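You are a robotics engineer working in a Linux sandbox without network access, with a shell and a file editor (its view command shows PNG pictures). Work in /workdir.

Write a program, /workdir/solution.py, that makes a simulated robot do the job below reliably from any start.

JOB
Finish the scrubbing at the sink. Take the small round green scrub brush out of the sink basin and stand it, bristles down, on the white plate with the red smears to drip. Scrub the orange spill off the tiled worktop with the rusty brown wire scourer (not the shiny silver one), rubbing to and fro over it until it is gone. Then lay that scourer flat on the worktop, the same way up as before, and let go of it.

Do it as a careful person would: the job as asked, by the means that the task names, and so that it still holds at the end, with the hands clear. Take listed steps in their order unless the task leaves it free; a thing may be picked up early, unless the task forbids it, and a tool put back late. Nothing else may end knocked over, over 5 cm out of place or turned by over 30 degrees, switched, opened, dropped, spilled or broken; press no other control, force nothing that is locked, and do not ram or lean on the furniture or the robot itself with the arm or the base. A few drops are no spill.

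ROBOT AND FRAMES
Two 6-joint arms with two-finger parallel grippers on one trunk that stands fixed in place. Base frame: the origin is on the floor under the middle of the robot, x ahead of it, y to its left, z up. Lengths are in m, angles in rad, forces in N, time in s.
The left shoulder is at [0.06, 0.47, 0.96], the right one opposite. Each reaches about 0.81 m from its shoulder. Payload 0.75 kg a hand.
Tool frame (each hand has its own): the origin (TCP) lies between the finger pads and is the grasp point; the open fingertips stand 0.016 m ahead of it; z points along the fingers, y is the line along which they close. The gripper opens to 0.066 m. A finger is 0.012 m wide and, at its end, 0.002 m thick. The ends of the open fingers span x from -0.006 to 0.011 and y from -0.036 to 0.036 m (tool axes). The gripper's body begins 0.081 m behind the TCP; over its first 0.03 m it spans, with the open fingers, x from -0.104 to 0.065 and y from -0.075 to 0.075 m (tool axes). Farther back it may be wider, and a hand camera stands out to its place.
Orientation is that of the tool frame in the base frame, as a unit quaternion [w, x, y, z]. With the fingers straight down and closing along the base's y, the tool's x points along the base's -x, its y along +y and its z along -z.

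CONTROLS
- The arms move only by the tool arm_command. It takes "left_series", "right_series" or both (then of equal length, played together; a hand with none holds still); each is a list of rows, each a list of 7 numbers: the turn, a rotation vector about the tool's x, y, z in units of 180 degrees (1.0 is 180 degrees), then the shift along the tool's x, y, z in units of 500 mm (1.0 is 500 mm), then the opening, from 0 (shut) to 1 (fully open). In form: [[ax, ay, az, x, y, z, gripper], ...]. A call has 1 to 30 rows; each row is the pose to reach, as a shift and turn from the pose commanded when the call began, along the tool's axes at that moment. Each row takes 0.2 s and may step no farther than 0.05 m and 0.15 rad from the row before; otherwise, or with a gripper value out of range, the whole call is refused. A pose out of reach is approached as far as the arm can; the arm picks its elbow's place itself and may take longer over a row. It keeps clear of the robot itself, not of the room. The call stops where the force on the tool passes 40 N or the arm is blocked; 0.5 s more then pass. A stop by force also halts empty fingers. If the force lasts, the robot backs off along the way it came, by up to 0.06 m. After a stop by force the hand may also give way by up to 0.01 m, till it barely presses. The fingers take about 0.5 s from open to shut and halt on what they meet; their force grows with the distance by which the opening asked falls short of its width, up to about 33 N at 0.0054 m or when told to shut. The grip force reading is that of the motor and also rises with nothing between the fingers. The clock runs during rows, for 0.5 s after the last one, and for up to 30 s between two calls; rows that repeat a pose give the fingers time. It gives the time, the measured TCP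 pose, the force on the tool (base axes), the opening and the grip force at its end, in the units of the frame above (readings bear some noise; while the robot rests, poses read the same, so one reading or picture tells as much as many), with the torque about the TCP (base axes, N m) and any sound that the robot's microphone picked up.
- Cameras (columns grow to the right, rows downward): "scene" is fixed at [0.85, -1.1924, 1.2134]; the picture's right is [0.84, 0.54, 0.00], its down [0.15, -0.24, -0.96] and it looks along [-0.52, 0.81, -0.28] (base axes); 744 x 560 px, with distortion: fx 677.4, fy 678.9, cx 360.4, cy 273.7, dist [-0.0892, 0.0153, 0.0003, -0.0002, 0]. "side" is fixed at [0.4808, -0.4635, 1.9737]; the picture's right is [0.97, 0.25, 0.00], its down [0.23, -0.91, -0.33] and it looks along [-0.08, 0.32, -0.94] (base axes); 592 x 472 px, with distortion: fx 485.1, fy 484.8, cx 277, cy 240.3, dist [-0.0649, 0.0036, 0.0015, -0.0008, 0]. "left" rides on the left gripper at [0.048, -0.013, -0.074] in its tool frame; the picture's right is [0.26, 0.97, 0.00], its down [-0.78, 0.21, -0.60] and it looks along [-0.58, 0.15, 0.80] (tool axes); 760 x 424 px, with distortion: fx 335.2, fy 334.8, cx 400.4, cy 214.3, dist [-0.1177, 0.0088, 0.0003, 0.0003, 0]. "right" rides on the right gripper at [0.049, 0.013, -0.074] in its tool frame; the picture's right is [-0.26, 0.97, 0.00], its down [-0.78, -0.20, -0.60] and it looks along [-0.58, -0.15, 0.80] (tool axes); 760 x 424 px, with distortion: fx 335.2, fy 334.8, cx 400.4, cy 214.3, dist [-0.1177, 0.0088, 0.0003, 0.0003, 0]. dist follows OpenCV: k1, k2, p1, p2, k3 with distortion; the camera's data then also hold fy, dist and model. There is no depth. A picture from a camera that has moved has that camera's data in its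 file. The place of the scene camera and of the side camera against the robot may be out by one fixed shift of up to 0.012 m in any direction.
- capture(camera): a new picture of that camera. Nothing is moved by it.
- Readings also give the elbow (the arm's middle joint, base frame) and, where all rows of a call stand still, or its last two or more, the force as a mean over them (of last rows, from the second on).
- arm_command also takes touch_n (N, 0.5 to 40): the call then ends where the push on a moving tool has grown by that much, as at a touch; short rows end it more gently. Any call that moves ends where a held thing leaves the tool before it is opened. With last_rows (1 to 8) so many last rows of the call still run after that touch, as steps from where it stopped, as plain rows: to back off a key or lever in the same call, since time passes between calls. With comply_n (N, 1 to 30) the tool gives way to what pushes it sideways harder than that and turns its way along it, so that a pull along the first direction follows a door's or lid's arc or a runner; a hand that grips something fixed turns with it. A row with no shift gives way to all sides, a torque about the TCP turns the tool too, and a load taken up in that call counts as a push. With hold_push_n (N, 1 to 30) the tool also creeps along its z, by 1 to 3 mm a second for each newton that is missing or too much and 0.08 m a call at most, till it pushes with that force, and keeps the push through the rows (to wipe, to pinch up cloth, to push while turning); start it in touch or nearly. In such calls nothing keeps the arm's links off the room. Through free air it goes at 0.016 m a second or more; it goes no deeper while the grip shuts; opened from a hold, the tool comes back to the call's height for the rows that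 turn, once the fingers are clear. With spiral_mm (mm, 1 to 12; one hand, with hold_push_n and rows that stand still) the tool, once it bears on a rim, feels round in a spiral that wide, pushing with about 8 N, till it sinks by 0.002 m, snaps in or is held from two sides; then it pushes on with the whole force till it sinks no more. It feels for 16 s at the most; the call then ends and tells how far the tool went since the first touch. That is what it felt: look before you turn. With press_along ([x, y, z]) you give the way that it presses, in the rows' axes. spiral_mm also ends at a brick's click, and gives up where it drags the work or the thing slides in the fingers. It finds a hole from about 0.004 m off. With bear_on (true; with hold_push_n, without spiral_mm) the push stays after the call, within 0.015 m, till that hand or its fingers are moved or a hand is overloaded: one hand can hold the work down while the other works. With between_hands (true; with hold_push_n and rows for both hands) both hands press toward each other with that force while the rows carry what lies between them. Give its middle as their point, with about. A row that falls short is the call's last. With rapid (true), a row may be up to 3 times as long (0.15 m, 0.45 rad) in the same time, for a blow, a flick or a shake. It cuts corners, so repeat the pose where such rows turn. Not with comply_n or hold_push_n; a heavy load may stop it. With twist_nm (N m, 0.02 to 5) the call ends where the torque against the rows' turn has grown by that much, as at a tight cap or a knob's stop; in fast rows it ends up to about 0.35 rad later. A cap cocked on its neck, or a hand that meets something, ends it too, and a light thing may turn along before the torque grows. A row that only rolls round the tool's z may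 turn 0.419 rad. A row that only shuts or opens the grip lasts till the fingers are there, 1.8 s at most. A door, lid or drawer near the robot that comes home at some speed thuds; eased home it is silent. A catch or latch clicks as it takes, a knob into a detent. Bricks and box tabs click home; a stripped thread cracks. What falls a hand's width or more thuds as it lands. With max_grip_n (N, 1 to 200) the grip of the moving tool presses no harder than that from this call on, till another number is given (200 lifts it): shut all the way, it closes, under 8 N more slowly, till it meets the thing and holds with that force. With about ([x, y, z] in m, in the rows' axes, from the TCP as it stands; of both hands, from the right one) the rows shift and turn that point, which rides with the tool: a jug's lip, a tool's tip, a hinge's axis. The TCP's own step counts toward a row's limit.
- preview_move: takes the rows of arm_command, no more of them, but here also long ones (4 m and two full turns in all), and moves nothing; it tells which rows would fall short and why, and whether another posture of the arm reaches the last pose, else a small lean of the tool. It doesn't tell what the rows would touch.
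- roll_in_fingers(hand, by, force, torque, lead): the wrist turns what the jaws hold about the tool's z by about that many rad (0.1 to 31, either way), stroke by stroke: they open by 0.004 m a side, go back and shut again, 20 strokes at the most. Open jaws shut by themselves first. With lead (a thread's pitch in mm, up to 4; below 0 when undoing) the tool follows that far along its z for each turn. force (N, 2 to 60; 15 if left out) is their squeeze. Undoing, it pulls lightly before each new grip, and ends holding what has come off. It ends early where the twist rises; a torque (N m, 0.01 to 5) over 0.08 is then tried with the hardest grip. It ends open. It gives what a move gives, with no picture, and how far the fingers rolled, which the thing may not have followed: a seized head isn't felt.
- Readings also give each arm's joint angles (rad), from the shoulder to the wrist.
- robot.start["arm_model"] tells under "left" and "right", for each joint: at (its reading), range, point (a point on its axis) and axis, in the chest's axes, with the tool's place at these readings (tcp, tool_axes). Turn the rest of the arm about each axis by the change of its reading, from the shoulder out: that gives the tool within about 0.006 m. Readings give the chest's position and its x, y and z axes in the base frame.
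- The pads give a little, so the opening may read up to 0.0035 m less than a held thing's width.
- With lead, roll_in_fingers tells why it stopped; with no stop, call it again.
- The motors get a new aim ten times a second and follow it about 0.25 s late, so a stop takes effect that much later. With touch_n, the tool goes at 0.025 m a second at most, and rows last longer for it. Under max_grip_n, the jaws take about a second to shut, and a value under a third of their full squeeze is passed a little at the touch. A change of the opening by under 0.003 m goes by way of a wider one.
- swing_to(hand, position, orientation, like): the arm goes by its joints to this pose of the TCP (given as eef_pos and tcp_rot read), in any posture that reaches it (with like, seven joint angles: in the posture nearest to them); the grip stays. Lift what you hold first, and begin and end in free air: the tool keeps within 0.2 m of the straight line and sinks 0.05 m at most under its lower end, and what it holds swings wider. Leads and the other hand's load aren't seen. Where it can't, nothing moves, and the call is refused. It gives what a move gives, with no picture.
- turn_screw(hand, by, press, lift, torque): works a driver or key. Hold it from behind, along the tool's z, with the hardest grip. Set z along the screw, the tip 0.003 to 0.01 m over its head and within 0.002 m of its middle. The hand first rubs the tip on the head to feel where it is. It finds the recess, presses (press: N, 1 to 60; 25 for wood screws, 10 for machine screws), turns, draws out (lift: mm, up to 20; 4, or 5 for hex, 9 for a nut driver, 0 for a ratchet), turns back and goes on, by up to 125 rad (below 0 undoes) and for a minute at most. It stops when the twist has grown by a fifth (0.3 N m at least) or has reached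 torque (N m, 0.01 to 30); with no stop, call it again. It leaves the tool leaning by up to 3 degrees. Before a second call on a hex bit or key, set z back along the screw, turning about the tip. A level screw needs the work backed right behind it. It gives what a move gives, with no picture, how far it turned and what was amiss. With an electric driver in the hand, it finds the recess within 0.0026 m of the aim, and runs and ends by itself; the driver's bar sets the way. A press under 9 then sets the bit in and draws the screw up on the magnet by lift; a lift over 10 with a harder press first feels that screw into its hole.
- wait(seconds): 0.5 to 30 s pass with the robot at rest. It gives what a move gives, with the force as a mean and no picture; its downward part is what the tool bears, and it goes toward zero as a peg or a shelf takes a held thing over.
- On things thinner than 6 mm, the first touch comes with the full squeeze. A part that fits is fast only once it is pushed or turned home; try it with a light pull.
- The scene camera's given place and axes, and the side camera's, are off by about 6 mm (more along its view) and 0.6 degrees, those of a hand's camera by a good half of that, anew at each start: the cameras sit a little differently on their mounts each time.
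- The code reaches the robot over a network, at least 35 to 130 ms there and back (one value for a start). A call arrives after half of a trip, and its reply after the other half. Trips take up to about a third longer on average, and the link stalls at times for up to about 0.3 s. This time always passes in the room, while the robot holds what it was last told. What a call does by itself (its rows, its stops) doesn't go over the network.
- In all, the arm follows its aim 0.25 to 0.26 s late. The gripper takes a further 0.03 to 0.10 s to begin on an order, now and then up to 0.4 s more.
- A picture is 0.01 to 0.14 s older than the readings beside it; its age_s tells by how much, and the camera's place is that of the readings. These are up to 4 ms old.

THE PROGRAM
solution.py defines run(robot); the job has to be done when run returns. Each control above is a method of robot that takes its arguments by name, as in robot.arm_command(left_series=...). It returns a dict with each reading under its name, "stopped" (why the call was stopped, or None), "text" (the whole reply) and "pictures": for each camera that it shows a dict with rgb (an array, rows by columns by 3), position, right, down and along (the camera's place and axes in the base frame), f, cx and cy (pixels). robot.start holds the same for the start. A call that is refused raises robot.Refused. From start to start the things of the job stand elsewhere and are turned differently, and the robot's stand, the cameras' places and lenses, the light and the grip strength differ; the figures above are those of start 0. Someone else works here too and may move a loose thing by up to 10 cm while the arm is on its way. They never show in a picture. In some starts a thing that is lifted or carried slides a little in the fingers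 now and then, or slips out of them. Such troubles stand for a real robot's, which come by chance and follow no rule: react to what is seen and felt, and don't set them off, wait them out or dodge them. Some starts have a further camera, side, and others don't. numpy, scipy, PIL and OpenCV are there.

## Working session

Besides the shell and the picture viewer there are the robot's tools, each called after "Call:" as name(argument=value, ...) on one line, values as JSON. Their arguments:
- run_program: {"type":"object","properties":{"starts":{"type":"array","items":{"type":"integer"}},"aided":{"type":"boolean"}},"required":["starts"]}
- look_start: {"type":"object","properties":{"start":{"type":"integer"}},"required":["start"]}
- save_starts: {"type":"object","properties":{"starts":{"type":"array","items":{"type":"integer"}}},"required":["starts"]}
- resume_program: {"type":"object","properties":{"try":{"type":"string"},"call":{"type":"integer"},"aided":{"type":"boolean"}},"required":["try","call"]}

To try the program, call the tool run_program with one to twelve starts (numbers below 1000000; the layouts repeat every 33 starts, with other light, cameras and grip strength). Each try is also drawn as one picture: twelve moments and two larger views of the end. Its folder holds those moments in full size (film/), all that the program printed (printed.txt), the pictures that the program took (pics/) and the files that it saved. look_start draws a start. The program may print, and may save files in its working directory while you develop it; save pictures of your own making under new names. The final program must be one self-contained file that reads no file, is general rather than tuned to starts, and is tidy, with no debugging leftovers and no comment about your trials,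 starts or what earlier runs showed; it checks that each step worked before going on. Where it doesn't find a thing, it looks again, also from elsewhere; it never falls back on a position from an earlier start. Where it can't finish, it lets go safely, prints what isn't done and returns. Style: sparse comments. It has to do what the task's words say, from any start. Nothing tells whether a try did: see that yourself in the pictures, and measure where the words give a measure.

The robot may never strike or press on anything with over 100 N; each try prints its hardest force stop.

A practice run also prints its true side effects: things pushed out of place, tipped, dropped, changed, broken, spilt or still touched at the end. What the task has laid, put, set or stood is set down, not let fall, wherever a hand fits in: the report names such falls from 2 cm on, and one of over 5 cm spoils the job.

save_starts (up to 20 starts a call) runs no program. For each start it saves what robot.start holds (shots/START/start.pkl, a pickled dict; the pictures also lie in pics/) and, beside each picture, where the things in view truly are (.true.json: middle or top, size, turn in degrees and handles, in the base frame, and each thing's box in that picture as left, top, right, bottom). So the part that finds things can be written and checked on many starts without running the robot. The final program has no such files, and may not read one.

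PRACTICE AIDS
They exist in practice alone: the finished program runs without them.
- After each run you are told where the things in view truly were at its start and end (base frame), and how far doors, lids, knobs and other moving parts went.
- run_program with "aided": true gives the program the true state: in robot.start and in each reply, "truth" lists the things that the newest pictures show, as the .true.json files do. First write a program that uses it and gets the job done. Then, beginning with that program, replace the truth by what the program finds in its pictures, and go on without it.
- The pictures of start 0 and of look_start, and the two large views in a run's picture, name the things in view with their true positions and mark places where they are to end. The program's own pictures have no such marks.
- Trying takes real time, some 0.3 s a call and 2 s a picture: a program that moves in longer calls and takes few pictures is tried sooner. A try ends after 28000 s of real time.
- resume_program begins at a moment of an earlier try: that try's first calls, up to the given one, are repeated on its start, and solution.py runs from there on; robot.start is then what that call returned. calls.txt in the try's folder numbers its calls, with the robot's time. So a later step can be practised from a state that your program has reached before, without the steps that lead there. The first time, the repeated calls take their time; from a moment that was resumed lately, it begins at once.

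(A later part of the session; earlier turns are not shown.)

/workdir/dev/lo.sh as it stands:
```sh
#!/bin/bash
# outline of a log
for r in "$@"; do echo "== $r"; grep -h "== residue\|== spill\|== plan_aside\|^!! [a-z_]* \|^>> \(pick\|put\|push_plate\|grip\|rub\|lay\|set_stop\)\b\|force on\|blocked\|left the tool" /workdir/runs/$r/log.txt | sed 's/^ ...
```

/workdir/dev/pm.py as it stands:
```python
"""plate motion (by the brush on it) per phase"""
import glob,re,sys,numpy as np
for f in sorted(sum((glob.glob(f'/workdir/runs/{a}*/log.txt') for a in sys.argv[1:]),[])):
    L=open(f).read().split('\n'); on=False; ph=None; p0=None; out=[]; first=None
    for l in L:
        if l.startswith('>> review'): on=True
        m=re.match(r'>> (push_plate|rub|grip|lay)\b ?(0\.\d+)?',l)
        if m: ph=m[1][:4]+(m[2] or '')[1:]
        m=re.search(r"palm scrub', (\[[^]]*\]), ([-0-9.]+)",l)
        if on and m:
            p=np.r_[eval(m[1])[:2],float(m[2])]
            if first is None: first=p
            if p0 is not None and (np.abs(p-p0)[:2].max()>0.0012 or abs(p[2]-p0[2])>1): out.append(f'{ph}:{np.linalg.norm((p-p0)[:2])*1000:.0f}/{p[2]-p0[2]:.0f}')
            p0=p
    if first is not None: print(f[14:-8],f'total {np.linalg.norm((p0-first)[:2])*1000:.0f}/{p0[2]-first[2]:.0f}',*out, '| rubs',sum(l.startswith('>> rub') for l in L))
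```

Call:
run_program(starts=[151,152,153,154,155,156,157,158,160,161,162,163], aided=true)

```text
start 151: the program ran to its end; ended at 292 s after 181 calls; force stops 0; side effects: none; picture: runs/080_start151/film.png
truly, at the start (base frame, m): palm scrub brush middle [0.539, -0.465, 0.723], turned 135.0 degrees; side plate middle [0.55, -0.08, 0.913], turned -90.0 degrees; worn rusty scourer middle [0.3, 0.12, 0.92], turned -111.0 degrees; tiled worktop top [0.62, 0.57, 0.903], turned -90.0 degrees; top drawer middle [0.552, 0.12, 0.767], slid to 0.0 (shut 0.0, open 0.64); cereal bowl middle [0.6, 0.3, 0.937], turned -90.0 degrees; dish brush middle [0.685, 0.075, 0.923], turned -86.0 degrees
truly, at the end (base frame, m): palm scrub brush middle [0.573, -0.062, 0.936], turned 57.0 degrees; side plate middle [0.576, -0.069, 0.913], turned -83.0 degrees; worn rusty scourer middle [0.339, 0.009, 0.92]; tiled worktop top [0.62, 0.57, 0.903], turned -90.0 degrees; rubber sink stopper middle [0.37, 0.55, 0.917], turned -90.0 degrees; sponge middle [0.4, 0.75, 0.919], turned -90.0 degrees; cereal bowl middle [0.6, 0.3, 0.937], turned -90.0 degrees
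truly, parts that move: top drawer slides from 0 (shut) to 640 (open) mm: 0 at the start, 0 to 0 on the way, 0 at the end; cream cleanser flip lid turns from 0 (shut) to 150 (open) degrees: -0 at the start, -0 to -0 on the way, -0 at the end; tap spout turns from 0 (shut) to 55 (open) degrees: 0 at the start, 0 to 0 on the way, 0 at the end; temperature knob turns from 0 (shut) to 80 (open) degrees: -0 at the start, -0 to -0 on the way, -0 at the end; tap lever turns from 0 (shut) to 28 (open) degrees: 0 at the start, 0 to 0 on the way, 0 at the end; soap pump slides from 0 (shut) to 13 (open) mm: -0 at the start, -0 to -0 on the way, -0 at the end; left sink cupboard door turns from 0 (shut) to 88 (open) degrees: 0 at the start, 0 to 0 on the way, 0 at the end; spray bottle trigger turns from 0 (shut) to 20 (open) degrees: -0 at the start, -0 to -0 on the way, -0 at the end
real 817 s; failures: []

start 152: the program ran to its end; ended at 446 s after 288 calls; force stops 0; side effects: none; picture: runs/080_start152/film.png
truly, at the start (base frame, m): palm scrub brush middle [0.629, -0.222, 0.723], turned -52.0 degrees; side plate middle [0.55, 0.12, 0.913], turned -90.0 degrees; worn rusty scourer middle [0.314, 0.232, 0.92], turned -61.0 degrees; dish brush middle [0.685, 0.275, 0.923], turned -86.0 degrees; top drawer middle [0.552, 0.32, 0.767], slid to 0.0 (shut 0.0, open 0.64); cereal bowl middle [0.6, 0.5, 0.937], turned -90.0 degrees; dish rack middle [0.68, -0.975, 0.966], turned 0.0 degrees
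truly, at the end (base frame, m): palm scrub brush middle [0.576, 0.119, 0.936], turned 135.0 degrees; side plate middle [0.578, 0.123, 0.913], turned -98.0 degrees; worn rusty scourer middle [0.305, 0.146, 0.92]; cereal bowl middle [0.6, 0.5, 0.937], turned -90.0 degrees; rubber sink stopper middle [0.37, 0.75, 0.917], turned -90.0 degrees; top drawer middle [0.552, 0.32, 0.767], slid to 0.0 (shut 0.0, open 0.64)
truly, parts that move: top drawer slides from 0 (shut) to 640 (open) mm: 0 at the start, 0 to 0 on the way, 0 at the end; cream cleanser flip lid turns from 0 (shut) to 150 (open) degrees: -0 at the start, -0 to -0 on the way, -0 at the end; tap spout turns from 0 (shut) to 55 (open) degrees: 0 at the start, 0 to 0 on the way, 0 at the end; temperature knob turns from 0 (shut) to 80 (open) degrees: -0 at the start, -0 to -0 on the way, -0 at the end; tap lever turns from 0 (shut) to 28 (open) degrees: 0 at the start, 0 to 0 on the way, 0 at the end; left sink cupboard door turns from 0 (shut) to 88 (open) degrees: 0 at the start, 0 to 0 on the way, 0 at the end; second drawer slides from 0 (shut) to 640 (open) mm: 0 at the start, 0 to 0 on the way, 0 at the end; spray bottle trigger turns from 0 (shut) to 20 (open) degrees: -0 at the start, -0 to -0 on the way, -0 at the end
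Trying again: the scourer is not in the fingers.
real 1253 s; failures: ['the scourer is not in the fingers']

start 153: the program ran to its end; ended at 513 s after 359 calls; force stops 0; side effects: old scourer tipped; old scourer on the floor; old scourer was dropped, not set down; picture: runs/080_start153/film.png
truly, at the start (base frame, m): palm scrub brush middle [0.621, -0.42, 0.723], turned -122.0 degrees; side plate middle [0.55, -0.08, 0.913], turned -90.0 degrees; worn rusty scourer middle [0.29, 0.026, 0.92], turned 86.0 degrees; tiled worktop top [0.62, 0.57, 0.903], turned -90.0 degrees; top drawer middle [0.552, 0.12, 0.767], slid to 0.0 (shut 0.0, open 0.64); dish brush middle [0.685, 0.075, 0.923], turned -86.0 degrees; cereal bowl middle [0.6, 0.3, 0.937], turned -90.0 degrees
truly, at the end (base frame, m): palm scrub brush middle [0.582, -0.071, 0.936], turned -134.0 degrees; side plate middle [0.577, -0.073, 0.913], turned -85.0 degrees; worn rusty scourer middle [-0.114, -0.322, 0.018]; tiled worktop top [0.62, 0.57, 0.903], turned -90.0 degrees; rubber sink stopper middle [0.37, 0.55, 0.917], turned -90.0 degrees; sponge middle [0.4, 0.75, 0.919], turned -90.0 degrees; cereal bowl middle [0.6, 0.3, 0.937], turned -90.0 degrees
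truly, parts that move: top drawer slides from 0 (shut) to 640 (open) mm: 0 at the start, 0 to 0 on the way, 0 at the end; cream cleanser flip lid turns from 0 (shut) to 150 (open) degrees: -0 at the start, -0 to -0 on the way, -0 at the end; tap spout turns from 0 (shut) to 55 (open) degrees: 0 at the start, 0 to 0 on the way, 0 at the end; temperature knob turns from 0 (shut) to 80 (open) degrees: -0 at the start, -0 to -0 on the way, -0 at the end; tap lever turns from 0 (shut) to 28 (open) degrees: 0 at the start, 0 to 0 on the way, 0 at the end; soap pump slides from 0 (shut) to 13 (open) mm: -0 at the start, -0 to -0 on the way, -0 at the end; left sink cupboard door turns from 0 (shut) to 88 (open) degrees: 0 at the start, 0 to 0 on the way, 0 at the end; second drawer slides from 0 (shut) to 640 (open) mm: 0 at the start, 0 to 0 on the way, 0 at the end
Trying again: the scourer is not in the fingers.
Trying again: the scourer is not in the fingers.
Trying again: the scourer is not in the fingers.
Not done: scrubbing the spill away and laying the scourer flat (the rusty scourer was not found).
real 1524 s; failures: ['the rusty scourer was not found', 'the scourer is not in the fingers']

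start 154: the program ran to its end; ended at 316 s after 189 calls; force stops 0; side effects: none; picture: runs/080_start154/film.png
truly, at the start (base frame, m): palm scrub brush middle [0.533, -0.184, 0.723], turned -2.0 degrees; side plate middle [0.55, 0.12, 0.913], turned -90.0 degrees; worn rusty scourer middle [0.449, 0.326, 0.92], turned 167.0 degrees; tiled worktop top [0.62, 0.77, 0.903], turned -90.0 degrees; dish brush middle [0.685, 0.275, 0.923], turned -86.0 degrees; cereal bowl middle [0.6, 0.5, 0.937], turned -90.0 degrees; top drawer middle [0.552, 0.32, 0.767], slid to 0.0 (shut 0.0, open 0.64)
truly, at the end (base frame, m): palm scrub brush middle [0.582, 0.121, 0.936], turned 134.0 degrees; side plate middle [0.582, 0.122, 0.913], turned -101.0 degrees; worn rusty scourer middle [0.364, 0.159, 0.921]; tiled worktop top [0.62, 0.77, 0.903], turned -90.0 degrees; cereal bowl middle [0.6, 0.5, 0.937], turned -90.0 degrees; rubber sink stopper middle [0.37, 0.75, 0.917], turned -90.0 degrees; top drawer middle [0.552, 0.32, 0.767], slid to 0.0 (shut 0.0, open 0.64)
truly, parts that move: top drawer slides from 0 (shut) to 640 (open) mm: 0 at the start, 0 to 0 on the way, 0 at the end; cream cleanser flip lid turns from 0 (shut) to 150 (open) degrees: -0 at the start, -0 to -0 on the way, -0 at the end; tap spout turns from 0 (shut) to 55 (open) degrees: 0 at the start, 0 to 0 on the way, 0 at the end; tap lever turns from 0 (shut) to 28 (open) degrees: 0 at the start, 0 to 0 on the way, 0 at the end; second drawer slides from 0 (shut) to 640 (open) mm: 0 at the start, 0 to 0 on the way, 0 at the end; spray bottle trigger turns from 0 (shut) to 20 (open) degrees: -0 at the start, -0 to -0 on the way, -0 at the end
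real 899 s; failures: []

start 155: the program ran to its end; ended at 305 s after 180 calls; force stops 0; side effects: none; picture: runs/080_start155/film.png
truly, at the start (base frame, m): palm scrub brush middle [0.617, -0.226, 0.723], turned 8.0 degrees; side plate middle [0.6, 0.17, 0.913], turned -90.0 degrees; worn rusty scourer middle [0.376, 0.285, 0.92], turned -105.0 degrees; tiled worktop top [0.67, 0.82, 0.903], turned -90.0 degrees; dish brush middle [0.735, 0.325, 0.923], turned -86.0 degrees; top drawer middle [0.602, 0.37, 0.767], slid to 0.0 (shut 0.0, open 0.64)
truly, at the end (base frame, m): palm scrub brush middle [0.629, 0.17, 0.936], turned -24.0 degrees; side plate middle [0.625, 0.168, 0.913], turned -92.0 degrees; worn rusty scourer middle [0.373, 0.195, 0.921]; cereal bowl middle [0.65, 0.55, 0.937], turned -90.0 degrees; rubber sink stopper middle [0.42, 0.8, 0.917], turned -90.0 degrees; top drawer middle [0.602, 0.37, 0.767], slid to 0.0 (shut 0.0, open 0.64)
truly, parts that move: top drawer slides from 0 (shut) to 640 (open) mm: 0 at the start, 0 to 0 on the way, 0 at the end; cream cleanser flip lid turns from 0 (shut) to 150 (open) degrees: -0 at the start, -0 to -0 on the way, -0 at the end; tap spout turns from 0 (shut) to 55 (open) degrees: 0 at the start, 0 to 0 on the way, 0 at the end; dispenser neck turns from 0 (shut) to 60 (open) degrees: 0 at the start, 0 to 0 on the way, 0 at the end; soap pump slides from 0 (shut) to 13 (open) mm: -0 at the start, -0 to -0 on the way, -0 at the end; second drawer slides from 0 (shut) to 640 (open) mm: 0 at the start, 0 to 0 on the way, 0 at the end; spray bottle trigger turns from 0 (shut) to 20 (open) degrees: -0 at the start, -0 to -0 on the way, -0 at the end
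real 839 s; failures: []

start 156: the program ran to its end; ended at 435 s after 275 calls; force stops 0; side effects: none; picture: runs/080_start156/film.png
truly, at the start (base frame, m): palm scrub brush middle [0.716, -0.213, 0.723], turned -179.0 degrees; side plate middle [0.55, 0.12, 0.913], turned -90.0 degrees; worn rusty scourer middle [0.342, 0.352, 0.92], turned 76.0 degrees; tiled worktop top [0.62, 0.77, 0.903], turned -90.0 degrees; dish brush middle [0.685, 0.275, 0.923], turned -86.0 degrees; top drawer middle [0.552, 0.32, 0.767], slid to 0.0 (shut 0.0, open 0.64); cereal bowl middle [0.6, 0.5, 0.937], turned -90.0 degrees
truly, at the end (base frame, m): palm scrub brush middle [0.582, 0.136, 0.936], turned 146.0 degrees; side plate middle [0.578, 0.126, 0.913], turned -95.0 degrees; worn rusty scourer middle [0.379, 0.147, 0.921]; cereal bowl middle [0.6, 0.5, 0.937], turned -90.0 degrees; rubber sink stopper middle [0.37, 0.75, 0.917], turned -90.0 degrees; top drawer middle [0.552, 0.32, 0.767], slid to 0.0 (shut 0.0, open 0.64)
truly, parts that move: top drawer slides from 0 (shut) to 640 (open) mm: 0 at the start, 0 to 0 on the way, 0 at the end; cream cleanser flip lid turns from 0 (shut) to 150 (open) degrees: -0 at the start, -0 to -0 on the way, -0 at the end; tap spout turns from 0 (shut) to 55 (open) degrees: 0 at the start, 0 to 0 on the way, 0 at the end; temperature knob turns from 0 (shut) to 80 (open) degrees: -0 at the start, -0 to -0 on the way, -0 at the end; tap lever turns from 0 (shut) to 28 (open) degrees: 0 at the start, 0 to 0 on the way, 0 at the end; soap pump slides from 0 (shut) to 13 (open) mm: -0 at the start, -0 to -0 on the way, -0 at the end; second drawer slides from 0 (shut) to 640 (open) mm: 0 at the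 start, 0 to 0 on the way, 0 at the end; spray bottle trigger turns from 0 (shut) to 20 (open) degrees: -0 at the start, -0 to -0 on the way, -0 at the end
Trying again: the brush is out of reach.
Trying again: the right hand lost what it held.
Trying again: the scourer is not in the fingers.
real 1248 s; failures: ['the brush is out of reach', 'the right hand lost what it held', 'the scourer is not in the fingers']

start 157: the program ran to its end; ended at 311 s after 191 calls; force stops 0; side effects: none; picture: runs/080_start157/film.png
truly, at the start (base frame, m): palm scrub brush middle [0.675, -0.209, 0.723], turned 115.0 degrees; side plate middle [0.55, 0.17, 0.913], turned -90.0 degrees; worn rusty scourer middle [0.367, 0.304, 0.92], turned 150.0 degrees; dish rack middle [0.68, -0.925, 0.966], turned 0.0 degrees; dish brush middle [0.685, 0.325, 0.923], turned -86.0 degrees
truly, at the end (base frame, m): palm scrub brush middle [0.573, 0.165, 0.936], turned 141.0 degrees; side plate middle [0.575, 0.166, 0.913], turned -92.0 degrees; worn rusty scourer middle [0.331, 0.196, 0.921]; cereal bowl middle [0.6, 0.55, 0.937], turned -90.0 degrees; rubber sink stopper middle [0.37, 0.8, 0.917], turned -90.0 degrees; top drawer middle [0.552, 0.37, 0.767], slid to 0.0 (shut 0.0, open 0.64); dish brush middle [0.685, 0.325, 0.923], turned -86.0 degrees
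truly, parts that move: top drawer slides from 0 (shut) to 640 (open) mm: 0 at the start, 0 to 0 on the way, 0 at the end; cream cleanser flip lid turns from 0 (shut) to 150 (open) degrees: -0 at the start, -0 to -0 on the way, -0 at the end; tap spout turns from 0 (shut) to 55 (open) degrees: 0 at the start, 0 to 0 on the way, 0 at the end; temperature knob turns from 0 (shut) to 80 (open) degrees: -0 at the start, -0 to -0 on the way, -0 at the end; tap lever turns from 0 (shut) to 28 (open) degrees: 0 at the start, 0 to 0 on the way, 0 at the end; soap pump slides from 0 (shut) to 13 (open) mm: -0 at the start, -0 to -0 on the way, -0 at the end; dispenser neck turns from 0 (shut) to 60 (open) degrees: 0 at the start, 0 to 0 on the way, 0 at the end; spray bottle trigger turns from 0 (shut) to 20 (open) degrees: -0 at the start, -0 to -0 on the way, -0 at the end
real 929 s; failures: []

start 158: the program ran to its end; ended at 350 s after 210 calls; force stops 0; side effects: none; picture: runs/080_start158/film.png
truly, at the start (base frame, m): palm scrub brush middle [0.553, -0.177, 0.723], turned 10.0 degrees; side plate middle [0.55, 0.22, 0.913], turned -90.0 degrees; worn rusty scourer middle [0.294, 0.34, 0.92], turned 63.0 degrees
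truly, at the end (base frame, m): palm scrub brush middle [0.576, 0.224, 0.936], turned -11.0 degrees; side plate middle [0.575, 0.222, 0.913], turned -89.0 degrees; worn rusty scourer middle [0.399, 0.168, 0.921]; cereal bowl middle [0.6, 0.6, 0.937], turned -90.0 degrees; top drawer middle [0.552, 0.42, 0.767], slid to 0.0 (shut 0.0, open 0.64); rubber sink stopper middle [0.37, 0.85, 0.917], turned -90.0 degrees; dish brush middle [0.685, 0.375, 0.923], turned -86.0 degrees
truly, parts that move: top drawer slides from 0 (shut) to 640 (open) mm: 0 at the start, 0 to 0 on the way, 0 at the end; cream cleanser flip lid turns from 0 (shut) to 150 (open) degrees: -0 at the start, -0 to -0 on the way, -0 at the end; tap spout turns from 0 (shut) to 55 (open) degrees: 0 at the start, 0 to 0 on the way, 0 at the end; temperature knob turns from 0 (shut) to 80 (open) degrees: -0 at the start, -0 to -0 on the way, -0 at the end; tap lever turns from 0 (shut) to 28 (open) degrees: 0 at the start, 0 to 0 on the way, 0 at the end; dispenser neck turns from 0 (shut) to 60 (open) degrees: 0 at the start, 0 to 0 on the way, 0 at the end; soap pump slides from 0 (shut) to 13 (open) mm: -0 at the start, -0 to -0 on the way, -0 at the end; spray bottle trigger turns from 0 (shut) to 20 (open) degrees: -0 at the start, -0 to -0 on the way, -0 at the end
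real 988 s; failures: []

start 160: the program ran to its end; ended at 378 s after 259 calls; force stops 0; side effects: none; picture: runs/080_start160/film.png
truly, at the start (base frame, m): palm scrub brush middle [0.52, -0.411, 0.723], turned 156.0 degrees; side plate middle [0.55, -0.08, 0.913], turned -90.0 degrees; worn rusty scourer middle [0.443, 0.161, 0.92], turned -6.0 degrees; tiled worktop top [0.62, 0.57, 0.903], turned -90.0 degrees; cereal bowl middle [0.6, 0.3, 0.937], turned -90.0 degrees; top drawer middle [0.552, 0.12, 0.767], slid to 0.0 (shut 0.0, open 0.64); dish brush middle [0.685, 0.075, 0.923], turned -86.0 degrees
truly, at the end (base frame, m): palm scrub brush middle [0.589, -0.058, 0.936], turned 84.0 degrees; side plate middle [0.575, -0.071, 0.913], turned -85.0 degrees; worn rusty scourer middle [0.365, -0.024, 0.921]; rubber sink stopper middle [0.37, 0.55, 0.917], turned -90.0 degrees; sponge middle [0.4, 0.75, 0.919], turned -90.0 degrees; cereal bowl middle [0.6, 0.3, 0.937], turned -90.0 degrees
truly, parts that move: top drawer slides from 0 (shut) to 640 (open) mm: 0 at the start, 0 to 0 on the way, 0 at the end; cream cleanser flip lid turns from 0 (shut) to 150 (open) degrees: -0 at the start, -0 to -0 on the way, -0 at the end; tap spout turns from 0 (shut) to 55 (open) degrees: 0 at the start, 0 to 0 on the way, 0 at the end; temperature knob turns from 0 (shut) to 80 (open) degrees: -0 at the start, -0 to -0 on the way, -0 at the end; left sink cupboard door turns from 0 (shut) to 88 (open) degrees: 0 at the start, 0 to 0 on the way, 0 at the end; tap lever turns from 0 (shut) to 28 (open) degrees: 0 at the start, 0 to 0 on the way, 0 at the end; soap pump slides from 0 (shut) to 13 (open) mm: -0 at the start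, -0 to -0 on the way, -0 at the end; right sink cupboard door turns from 0 (shut) to 108 (open) degrees: 0 at the start, 0 to 0 on the way, 0 at the end
Trying again: the scourer is not in the fingers.
real 1132 s; failures: ['the scourer is not in the fingers']

start 161: the program ran to its end; ended at 289 s after 190 calls; force stops 0; side effects: none; picture: runs/080_start161/film.png
truly, at the start (base frame, m): palm scrub brush middle [0.549, -0.425, 0.723], turned 96.0 degrees; side plate middle [0.55, -0.08, 0.913], turned -90.0 degrees; worn rusty scourer middle [0.392, 0.146, 0.92], turned -168.0 degrees; tiled worktop top [0.62, 0.57, 0.903], turned -90.0 degrees; top drawer middle [0.552, 0.12, 0.767], slid to 0.0 (shut 0.0, open 0.64); dish brush middle [0.685, 0.075, 0.923], turned -86.0 degrees; cereal bowl middle [0.6, 0.3, 0.937], turned -90.0 degrees
truly, at the end (base frame, m): palm scrub brush middle [0.575, -0.059, 0.936], turned 45.0 degrees; side plate middle [0.575, -0.067, 0.913], turned -82.0 degrees; worn rusty scourer middle [0.339, 0.014, 0.921]; rubber sink stopper middle [0.37, 0.55, 0.917], turned -90.0 degrees; sponge middle [0.4, 0.75, 0.919], turned -90.0 degrees; cereal bowl middle [0.6, 0.3, 0.937], turned -90.0 degrees
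truly, parts that move: top drawer slides from 0 (shut) to 640 (open) mm: 0 at the start, 0 to 0 on the way, 0 at the end; cream cleanser flip lid turns from 0 (shut) to 150 (open) degrees: -0 at the start, -0 to -0 on the way, -0 at the end; tap spout turns from 0 (shut) to 55 (open) degrees: 0 at the start, 0 to 0 on the way, 0 at the end; temperature knob turns from 0 (shut) to 80 (open) degrees: -0 at the start, -0 to -0 on the way, -0 at the end; tap lever turns from 0 (shut) to 28 (open) degrees: 0 at the start, 0 to 0 on the way, 0 at the end; dispenser neck turns from 0 (shut) to 60 (open) degrees: 0 at the start, 0 to 0 on the way, 0 at the end; soap pump slides from 0 (shut) to 13 (open) mm: -0 at the start, -0 to -0 on the way, -0 at the end; left sink cupboard door turns from 0 (shut) to 88 (open) degrees: 0 at the start, 0 to 0 on the way, 0 at the end
real 864 s; failures: []

start 162: the program ran to its end; ended at 283 s after 183 calls; force stops 0; side effects: none; picture: runs/080_start162/film.png
truly, at the start (base frame, m): palm scrub brush middle [0.577, -0.385, 0.723], turned -24.0 degrees; side plate middle [0.55, -0.08, 0.913], turned -90.0 degrees; worn rusty scourer middle [0.312, 0.146, 0.92], turned 134.0 degrees; tiled worktop top [0.62, 0.57, 0.903], turned -90.0 degrees; cereal bowl middle [0.6, 0.3, 0.937], turned -90.0 degrees; top drawer middle [0.552, 0.12, 0.767], slid to 0.0 (shut 0.0, open 0.64); dish brush middle [0.685, 0.075, 0.923], turned -86.0 degrees
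truly, at the end (base frame, m): palm scrub brush middle [0.582, -0.073, 0.936], turned -119.0 degrees; side plate middle [0.577, -0.074, 0.913], turned -91.0 degrees; worn rusty scourer middle [0.328, 0.026, 0.921]; rubber sink stopper middle [0.37, 0.55, 0.917], turned -90.0 degrees; sponge middle [0.4, 0.75, 0.919], turned -90.0 degrees; cereal bowl middle [0.6, 0.3, 0.937], turned -90.0 degrees
truly, parts that move: top drawer slides from 0 (shut) to 640 (open) mm: 0 at the start, 0 to 0 on the way, 0 at the end; cream cleanser flip lid turns from 0 (shut) to 150 (open) degrees: -0 at the start, -0 to -0 on the way, -0 at the end; tap spout turns from 0 (shut) to 55 (open) degrees: 0 at the start, 0 to 0 on the way, 0 at the end; temperature knob turns from 0 (shut) to 80 (open) degrees: -0 at the start, -0 to -0 on the way, -0 at the end; tap lever turns from 0 (shut) to 28 (open) degrees: 0 at the start, 0 to 0 on the way, 0 at the end; left sink cupboard door turns from 0 (shut) to 88 (open) degrees: 0 at the start, 0 to 0 on the way, 0 at the end; spray bottle trigger turns from 0 (shut) to 20 (open) degrees: -0 at the start, -0 to -0 on the way, -0 at the end
real 823 s; failures: []

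start 163: the program ran to its end; ended at 23 s after 23 calls; force stops 0; side effects: none; picture: runs/080_start163/film.png
truly, at the start (base frame, m): palm scrub brush middle [0.671, -0.392, 0.723], turned -51.0 degrees; side plate middle [0.55, -0.08, 0.913], turned -90.0 degrees; worn rusty scourer middle [0.371, 0.042, 0.92], turned -73.0 degrees; tiled worktop top [0.62, 0.57, 0.903], turned -90.0 degrees; top drawer middle [0.552, 0.12, 0.767], slid to 0.0 (shut 0.0, open 0.64); dish brush middle [0.685, 0.075, 0.923], turned -86.0 degrees; cereal bowl middle [0.6, 0.3, 0.937], turned -90.0 degrees
truly, at the end (base frame, m): palm scrub brush middle [0.671, -0.392, 0.723], turned -51.0 degrees; side plate middle [0.55, -0.08, 0.913], turned -90.0 degrees; worn rusty scourer middle [0.371, 0.042, 0.92], turned -73.0 degrees; tiled worktop top [0.62, 0.57, 0.903], turned -90.0 degrees; rubber sink stopper middle [0.37, 0.55, 0.917], turned -90.0 degrees; sponge middle [0.4, 0.75, 0.919]; cereal bowl middle [0.6, 0.3, 0.937], turned -90.0 degrees
truly, parts that move: top drawer slides from 0 (shut) to 640 (open) mm: 0 at the start, 0 to 0 on the way, 0 at the end; cream cleanser flip lid turns from 0 (shut) to 150 (open) degrees: -0 at the start, -0 to -0 on the way, -0 at the end
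Not done: standing the brush on the plate, scrubbing the spill away (the plate was not found).
real 60 s; failures: ['the plate was not found']
```

```bash
cd /workdir/dev; grep "locate\|>> seek_white\|>> look_at\|== spill\|pic" ../runs/080_start163/log.txt | cut -c1-60 | sed 's/(.palm.*//' | tr '\n' ';'; echo; ./lo.sh 080_start152 080_start153 080_start156 080_start160; python3 pm.py 080
```

```text
>> seek_white right WhiteEdge chain 0.3 sink;#2 pic side ;   == locate ([0.3807, -0.2202], 1);>> look_at right [0.3807, -0.2202, 0.915] 0.3;#4 pic right ;   == locate ([0.3907, -0.2216], 0.9677);   == locate ([0.5514, -0.0752], 1);   == spill [0.4068, -0.0954] contrast 0.42 2081 False;>> seek_white right WhiteEdge [[0.5514, -0.0752], [0.4714, -;>> look_at right [0.5514, -0.0752, 0.915] 0.24;#6 pic right ;   == locate ([0.552, -0.0688], 0.4333);>> look_at right [0.552, -0.0688, 0.915] 0.24;#8 pic right ;   == locate ([0.5548, -0.0663], 0.4167);>> look_at right [0.5548, -0.0663, 0.915] 0.24;#10 pic right ;   == locate ([0.5558, -0.0684], 0.4333);>> look_at right [0.4714, -0.0252, 0.915] 0.24;#12 pic right ;   == locate ([0.5496, -0.0693], 0.7833);>> look_at right [0.5496, -0.0693, 0.915] 0.24;#14 pic right ;   == locate ([0.557, -0.0609], 0.4);>> look_at right [0.557, -0.0609, 0.915] 0.24;#16 pic right ;   == locate ([0.5571, -0.059], 0.4167);>> look_at right [0.5514, -0.1552, 0.915] 0.24;#18 pic right ;   == locate ([0.5526, -0.0719], 0.5333);>> look_at right [0.5526, -0.0719, 0.915] 0.24;#20 pic right ;   == locate ([0.5575, -0.0594], 0.4);>> look_at right [0.5575, -0.0594, 0.915] 0.24;#22 pic right ;   == locate ([0.555, -0.0641], 0.3833);
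== 080_start152
spill [.399 .109] contrast .38 2513 False; spill [.390 .117] contrast .36 3147 True; pick; put; pick; put; pick; put; R3462h0 [.002 .001]; push_plate[.576 .126]; R3497h0 [.002 .001]; grip; set_stop; rub0.041; !! the scourer is not in the fingers; lay; R2499h257 [.010 -.004]; grip; set_stop; rub0.041; A [.476 .246]; R0h0 ; lay; R0h0 ; 
== 080_start153
spill [.410 -.101] contrast .38 2052 False; spill [.395 -.077] contrast .38 3031 True; pick; put; R3231h2 [-.000 .001]; push_plate[.580 -.073]; R3301h0 [.001 .001]; grip; set_stop; #112 r STOP(left the tool); #113 r STOP(left the tool); #114 r STOP(left the tool); #115 r STOP(left the tool); #116 r STOP(left the tool); #117 r STOP(left the tool); #118 r STOP(left the tool); #119 r STOP(left the tool); #120 r STOP(left the tool); #121 r STOP(left the tool); #122 r STOP(left the tool); #123 r STOP(left the tool); #124 r STOP(left the tool); #125 r STOP(left the tool); #126 r STOP(left the tool); #127 r STOP(left the tool); #128 r STOP(left the tool); #129 r STOP(left the tool); #130 r STOP(left the tool); rub0.041; #139 r STOP(left the tool); #140 r STOP(left the tool); !! the scourer is not in the fingers; lay; R3112h592 [.002 .001]; grip; set_stop; #196 r STOP(left the tool); #197 r STOP(left the tool); #198 r STOP(left the tool); #199 r STOP(left the tool); #200 r STOP(left the tool); #201 r STOP(left the tool); #202 r STOP(left the tool); #203 r STOP(left the tool); #204 r STOP(left the tool); #205 r STOP(left the tool); #206 r STOP(left the tool); #207 r STOP(left the tool); #208 r STOP(left the tool); #209 r STOP(left the tool); #210 r STOP(left the tool); #211 r STOP(left the tool); #212 r STOP(left the tool); #213 r STOP(left the tool); #214 r STOP(left the tool); #215 r STOP(left the tool); #216 l STOP(left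 the tool); #217 l STOP(left the tool); #218 l STOP(left the tool); #219 l STOP(left the tool); #220 l STOP(left the tool); #221 l STOP(left the tool); #222 l STOP(left the tool); #223 l STOP(left the tool); #224 l STOP(left the tool); #227 r STOP(left the tool); #228 r STOP(left the tool); !! the scourer is not in the fingers; lay; R3052h641 [.002 .002]; grip; set_stop; #286 r STOP(left the tool); #287 r STOP(left the tool); #288 r STOP(left the tool); #289 r STOP(left the tool); #290 r STOP(left the tool); #294 r STOP(left the tool); #295 r STOP(left the tool); #296 r STOP(left the tool); #297 r STOP(left the tool); #298 r STOP(left the tool); #299 r STOP(left the tool); #300 r STOP(left the tool); #301 r STOP(left the tool); #302 r STOP(left the tool); rub0.041; #333 r STOP(left the tool); !! the scourer is not in the fingers; !! the rusty scourer was not found; 
== 080_start156
spill [.400 .104] contrast .38 2397 False; spill [.396 .123] contrast .36 3118 True; pick; !! the brush is out of reach; put; pick; #38 r STOP(left the tool); !! the right hand lost what it held; put; pick; put; pick; put; R3406h6 [-.000 .001]; push_plate[.58 .133]; R3440h0 [-.000 -.000]; grip; set_stop; rub0.041; #158 l STOP(left the tool); #159 l STOP(left the tool); #160 l STOP(left the tool); !! the scourer is not in the fingers; lay; #162 l STOP(left the tool); R3304h1769 [.003 -.001]; grip; set_stop; rub0.041; A [.478 .255]; R0h0 ; lay; R0h0 ; 
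== 080_start160
spill [.408 -.111] contrast .38 1073 False; spill [.387 -.069] contrast .37 3010 True; pick; put; R3268h1 [.002 .000]; push_plate[.571 -.063]; R3304h0 [.001 -.000]; grip; set_stop; rub0.041; #138 r STOP(left the tool); !! the scourer is not in the fingers; lay; #140 r STOP(left the tool); #141 r STOP(left the tool); #142 r STOP(left the tool); #143 r STOP(left the tool); #144 r STOP(left the tool); #145 r STOP(left the tool); R3005h2581 [.004 .001]; grip; set_stop; rub0.041; A [.456 -.145]; R510h510 [.032 -.042]; A [.381 -.144]; R181h181 [.018 -.058]; lay; R4h4 [.014 -.039]; 
080_start151 total 25/7 push:25/7 | rubs 1
080_start152 total 28/-8 push:26/-1 rub.041:4/-7 | rubs 2
080_start153 total 27/4 push:27/4 | rubs 2
080_start154 total 31/-11 push:25/-1 rub.041:7/-10 | rubs 1
080_start155 total 25/-1 push:25/-1 | rubs 1
080_start156 total 29/-5 push:24/1 rub.041:5/-6 | rubs 2
080_start157 total 24/-3 push:24/-3 | rubs 2
080_start158 total 25/1 push:25/1 | rubs 1
080_start160 total 26/5 push:26/5 | rubs 2
080_start161 total 27/7 push:27/7 | rubs 1
080_start162 total 28/1 push:28/1 | rubs 1
```

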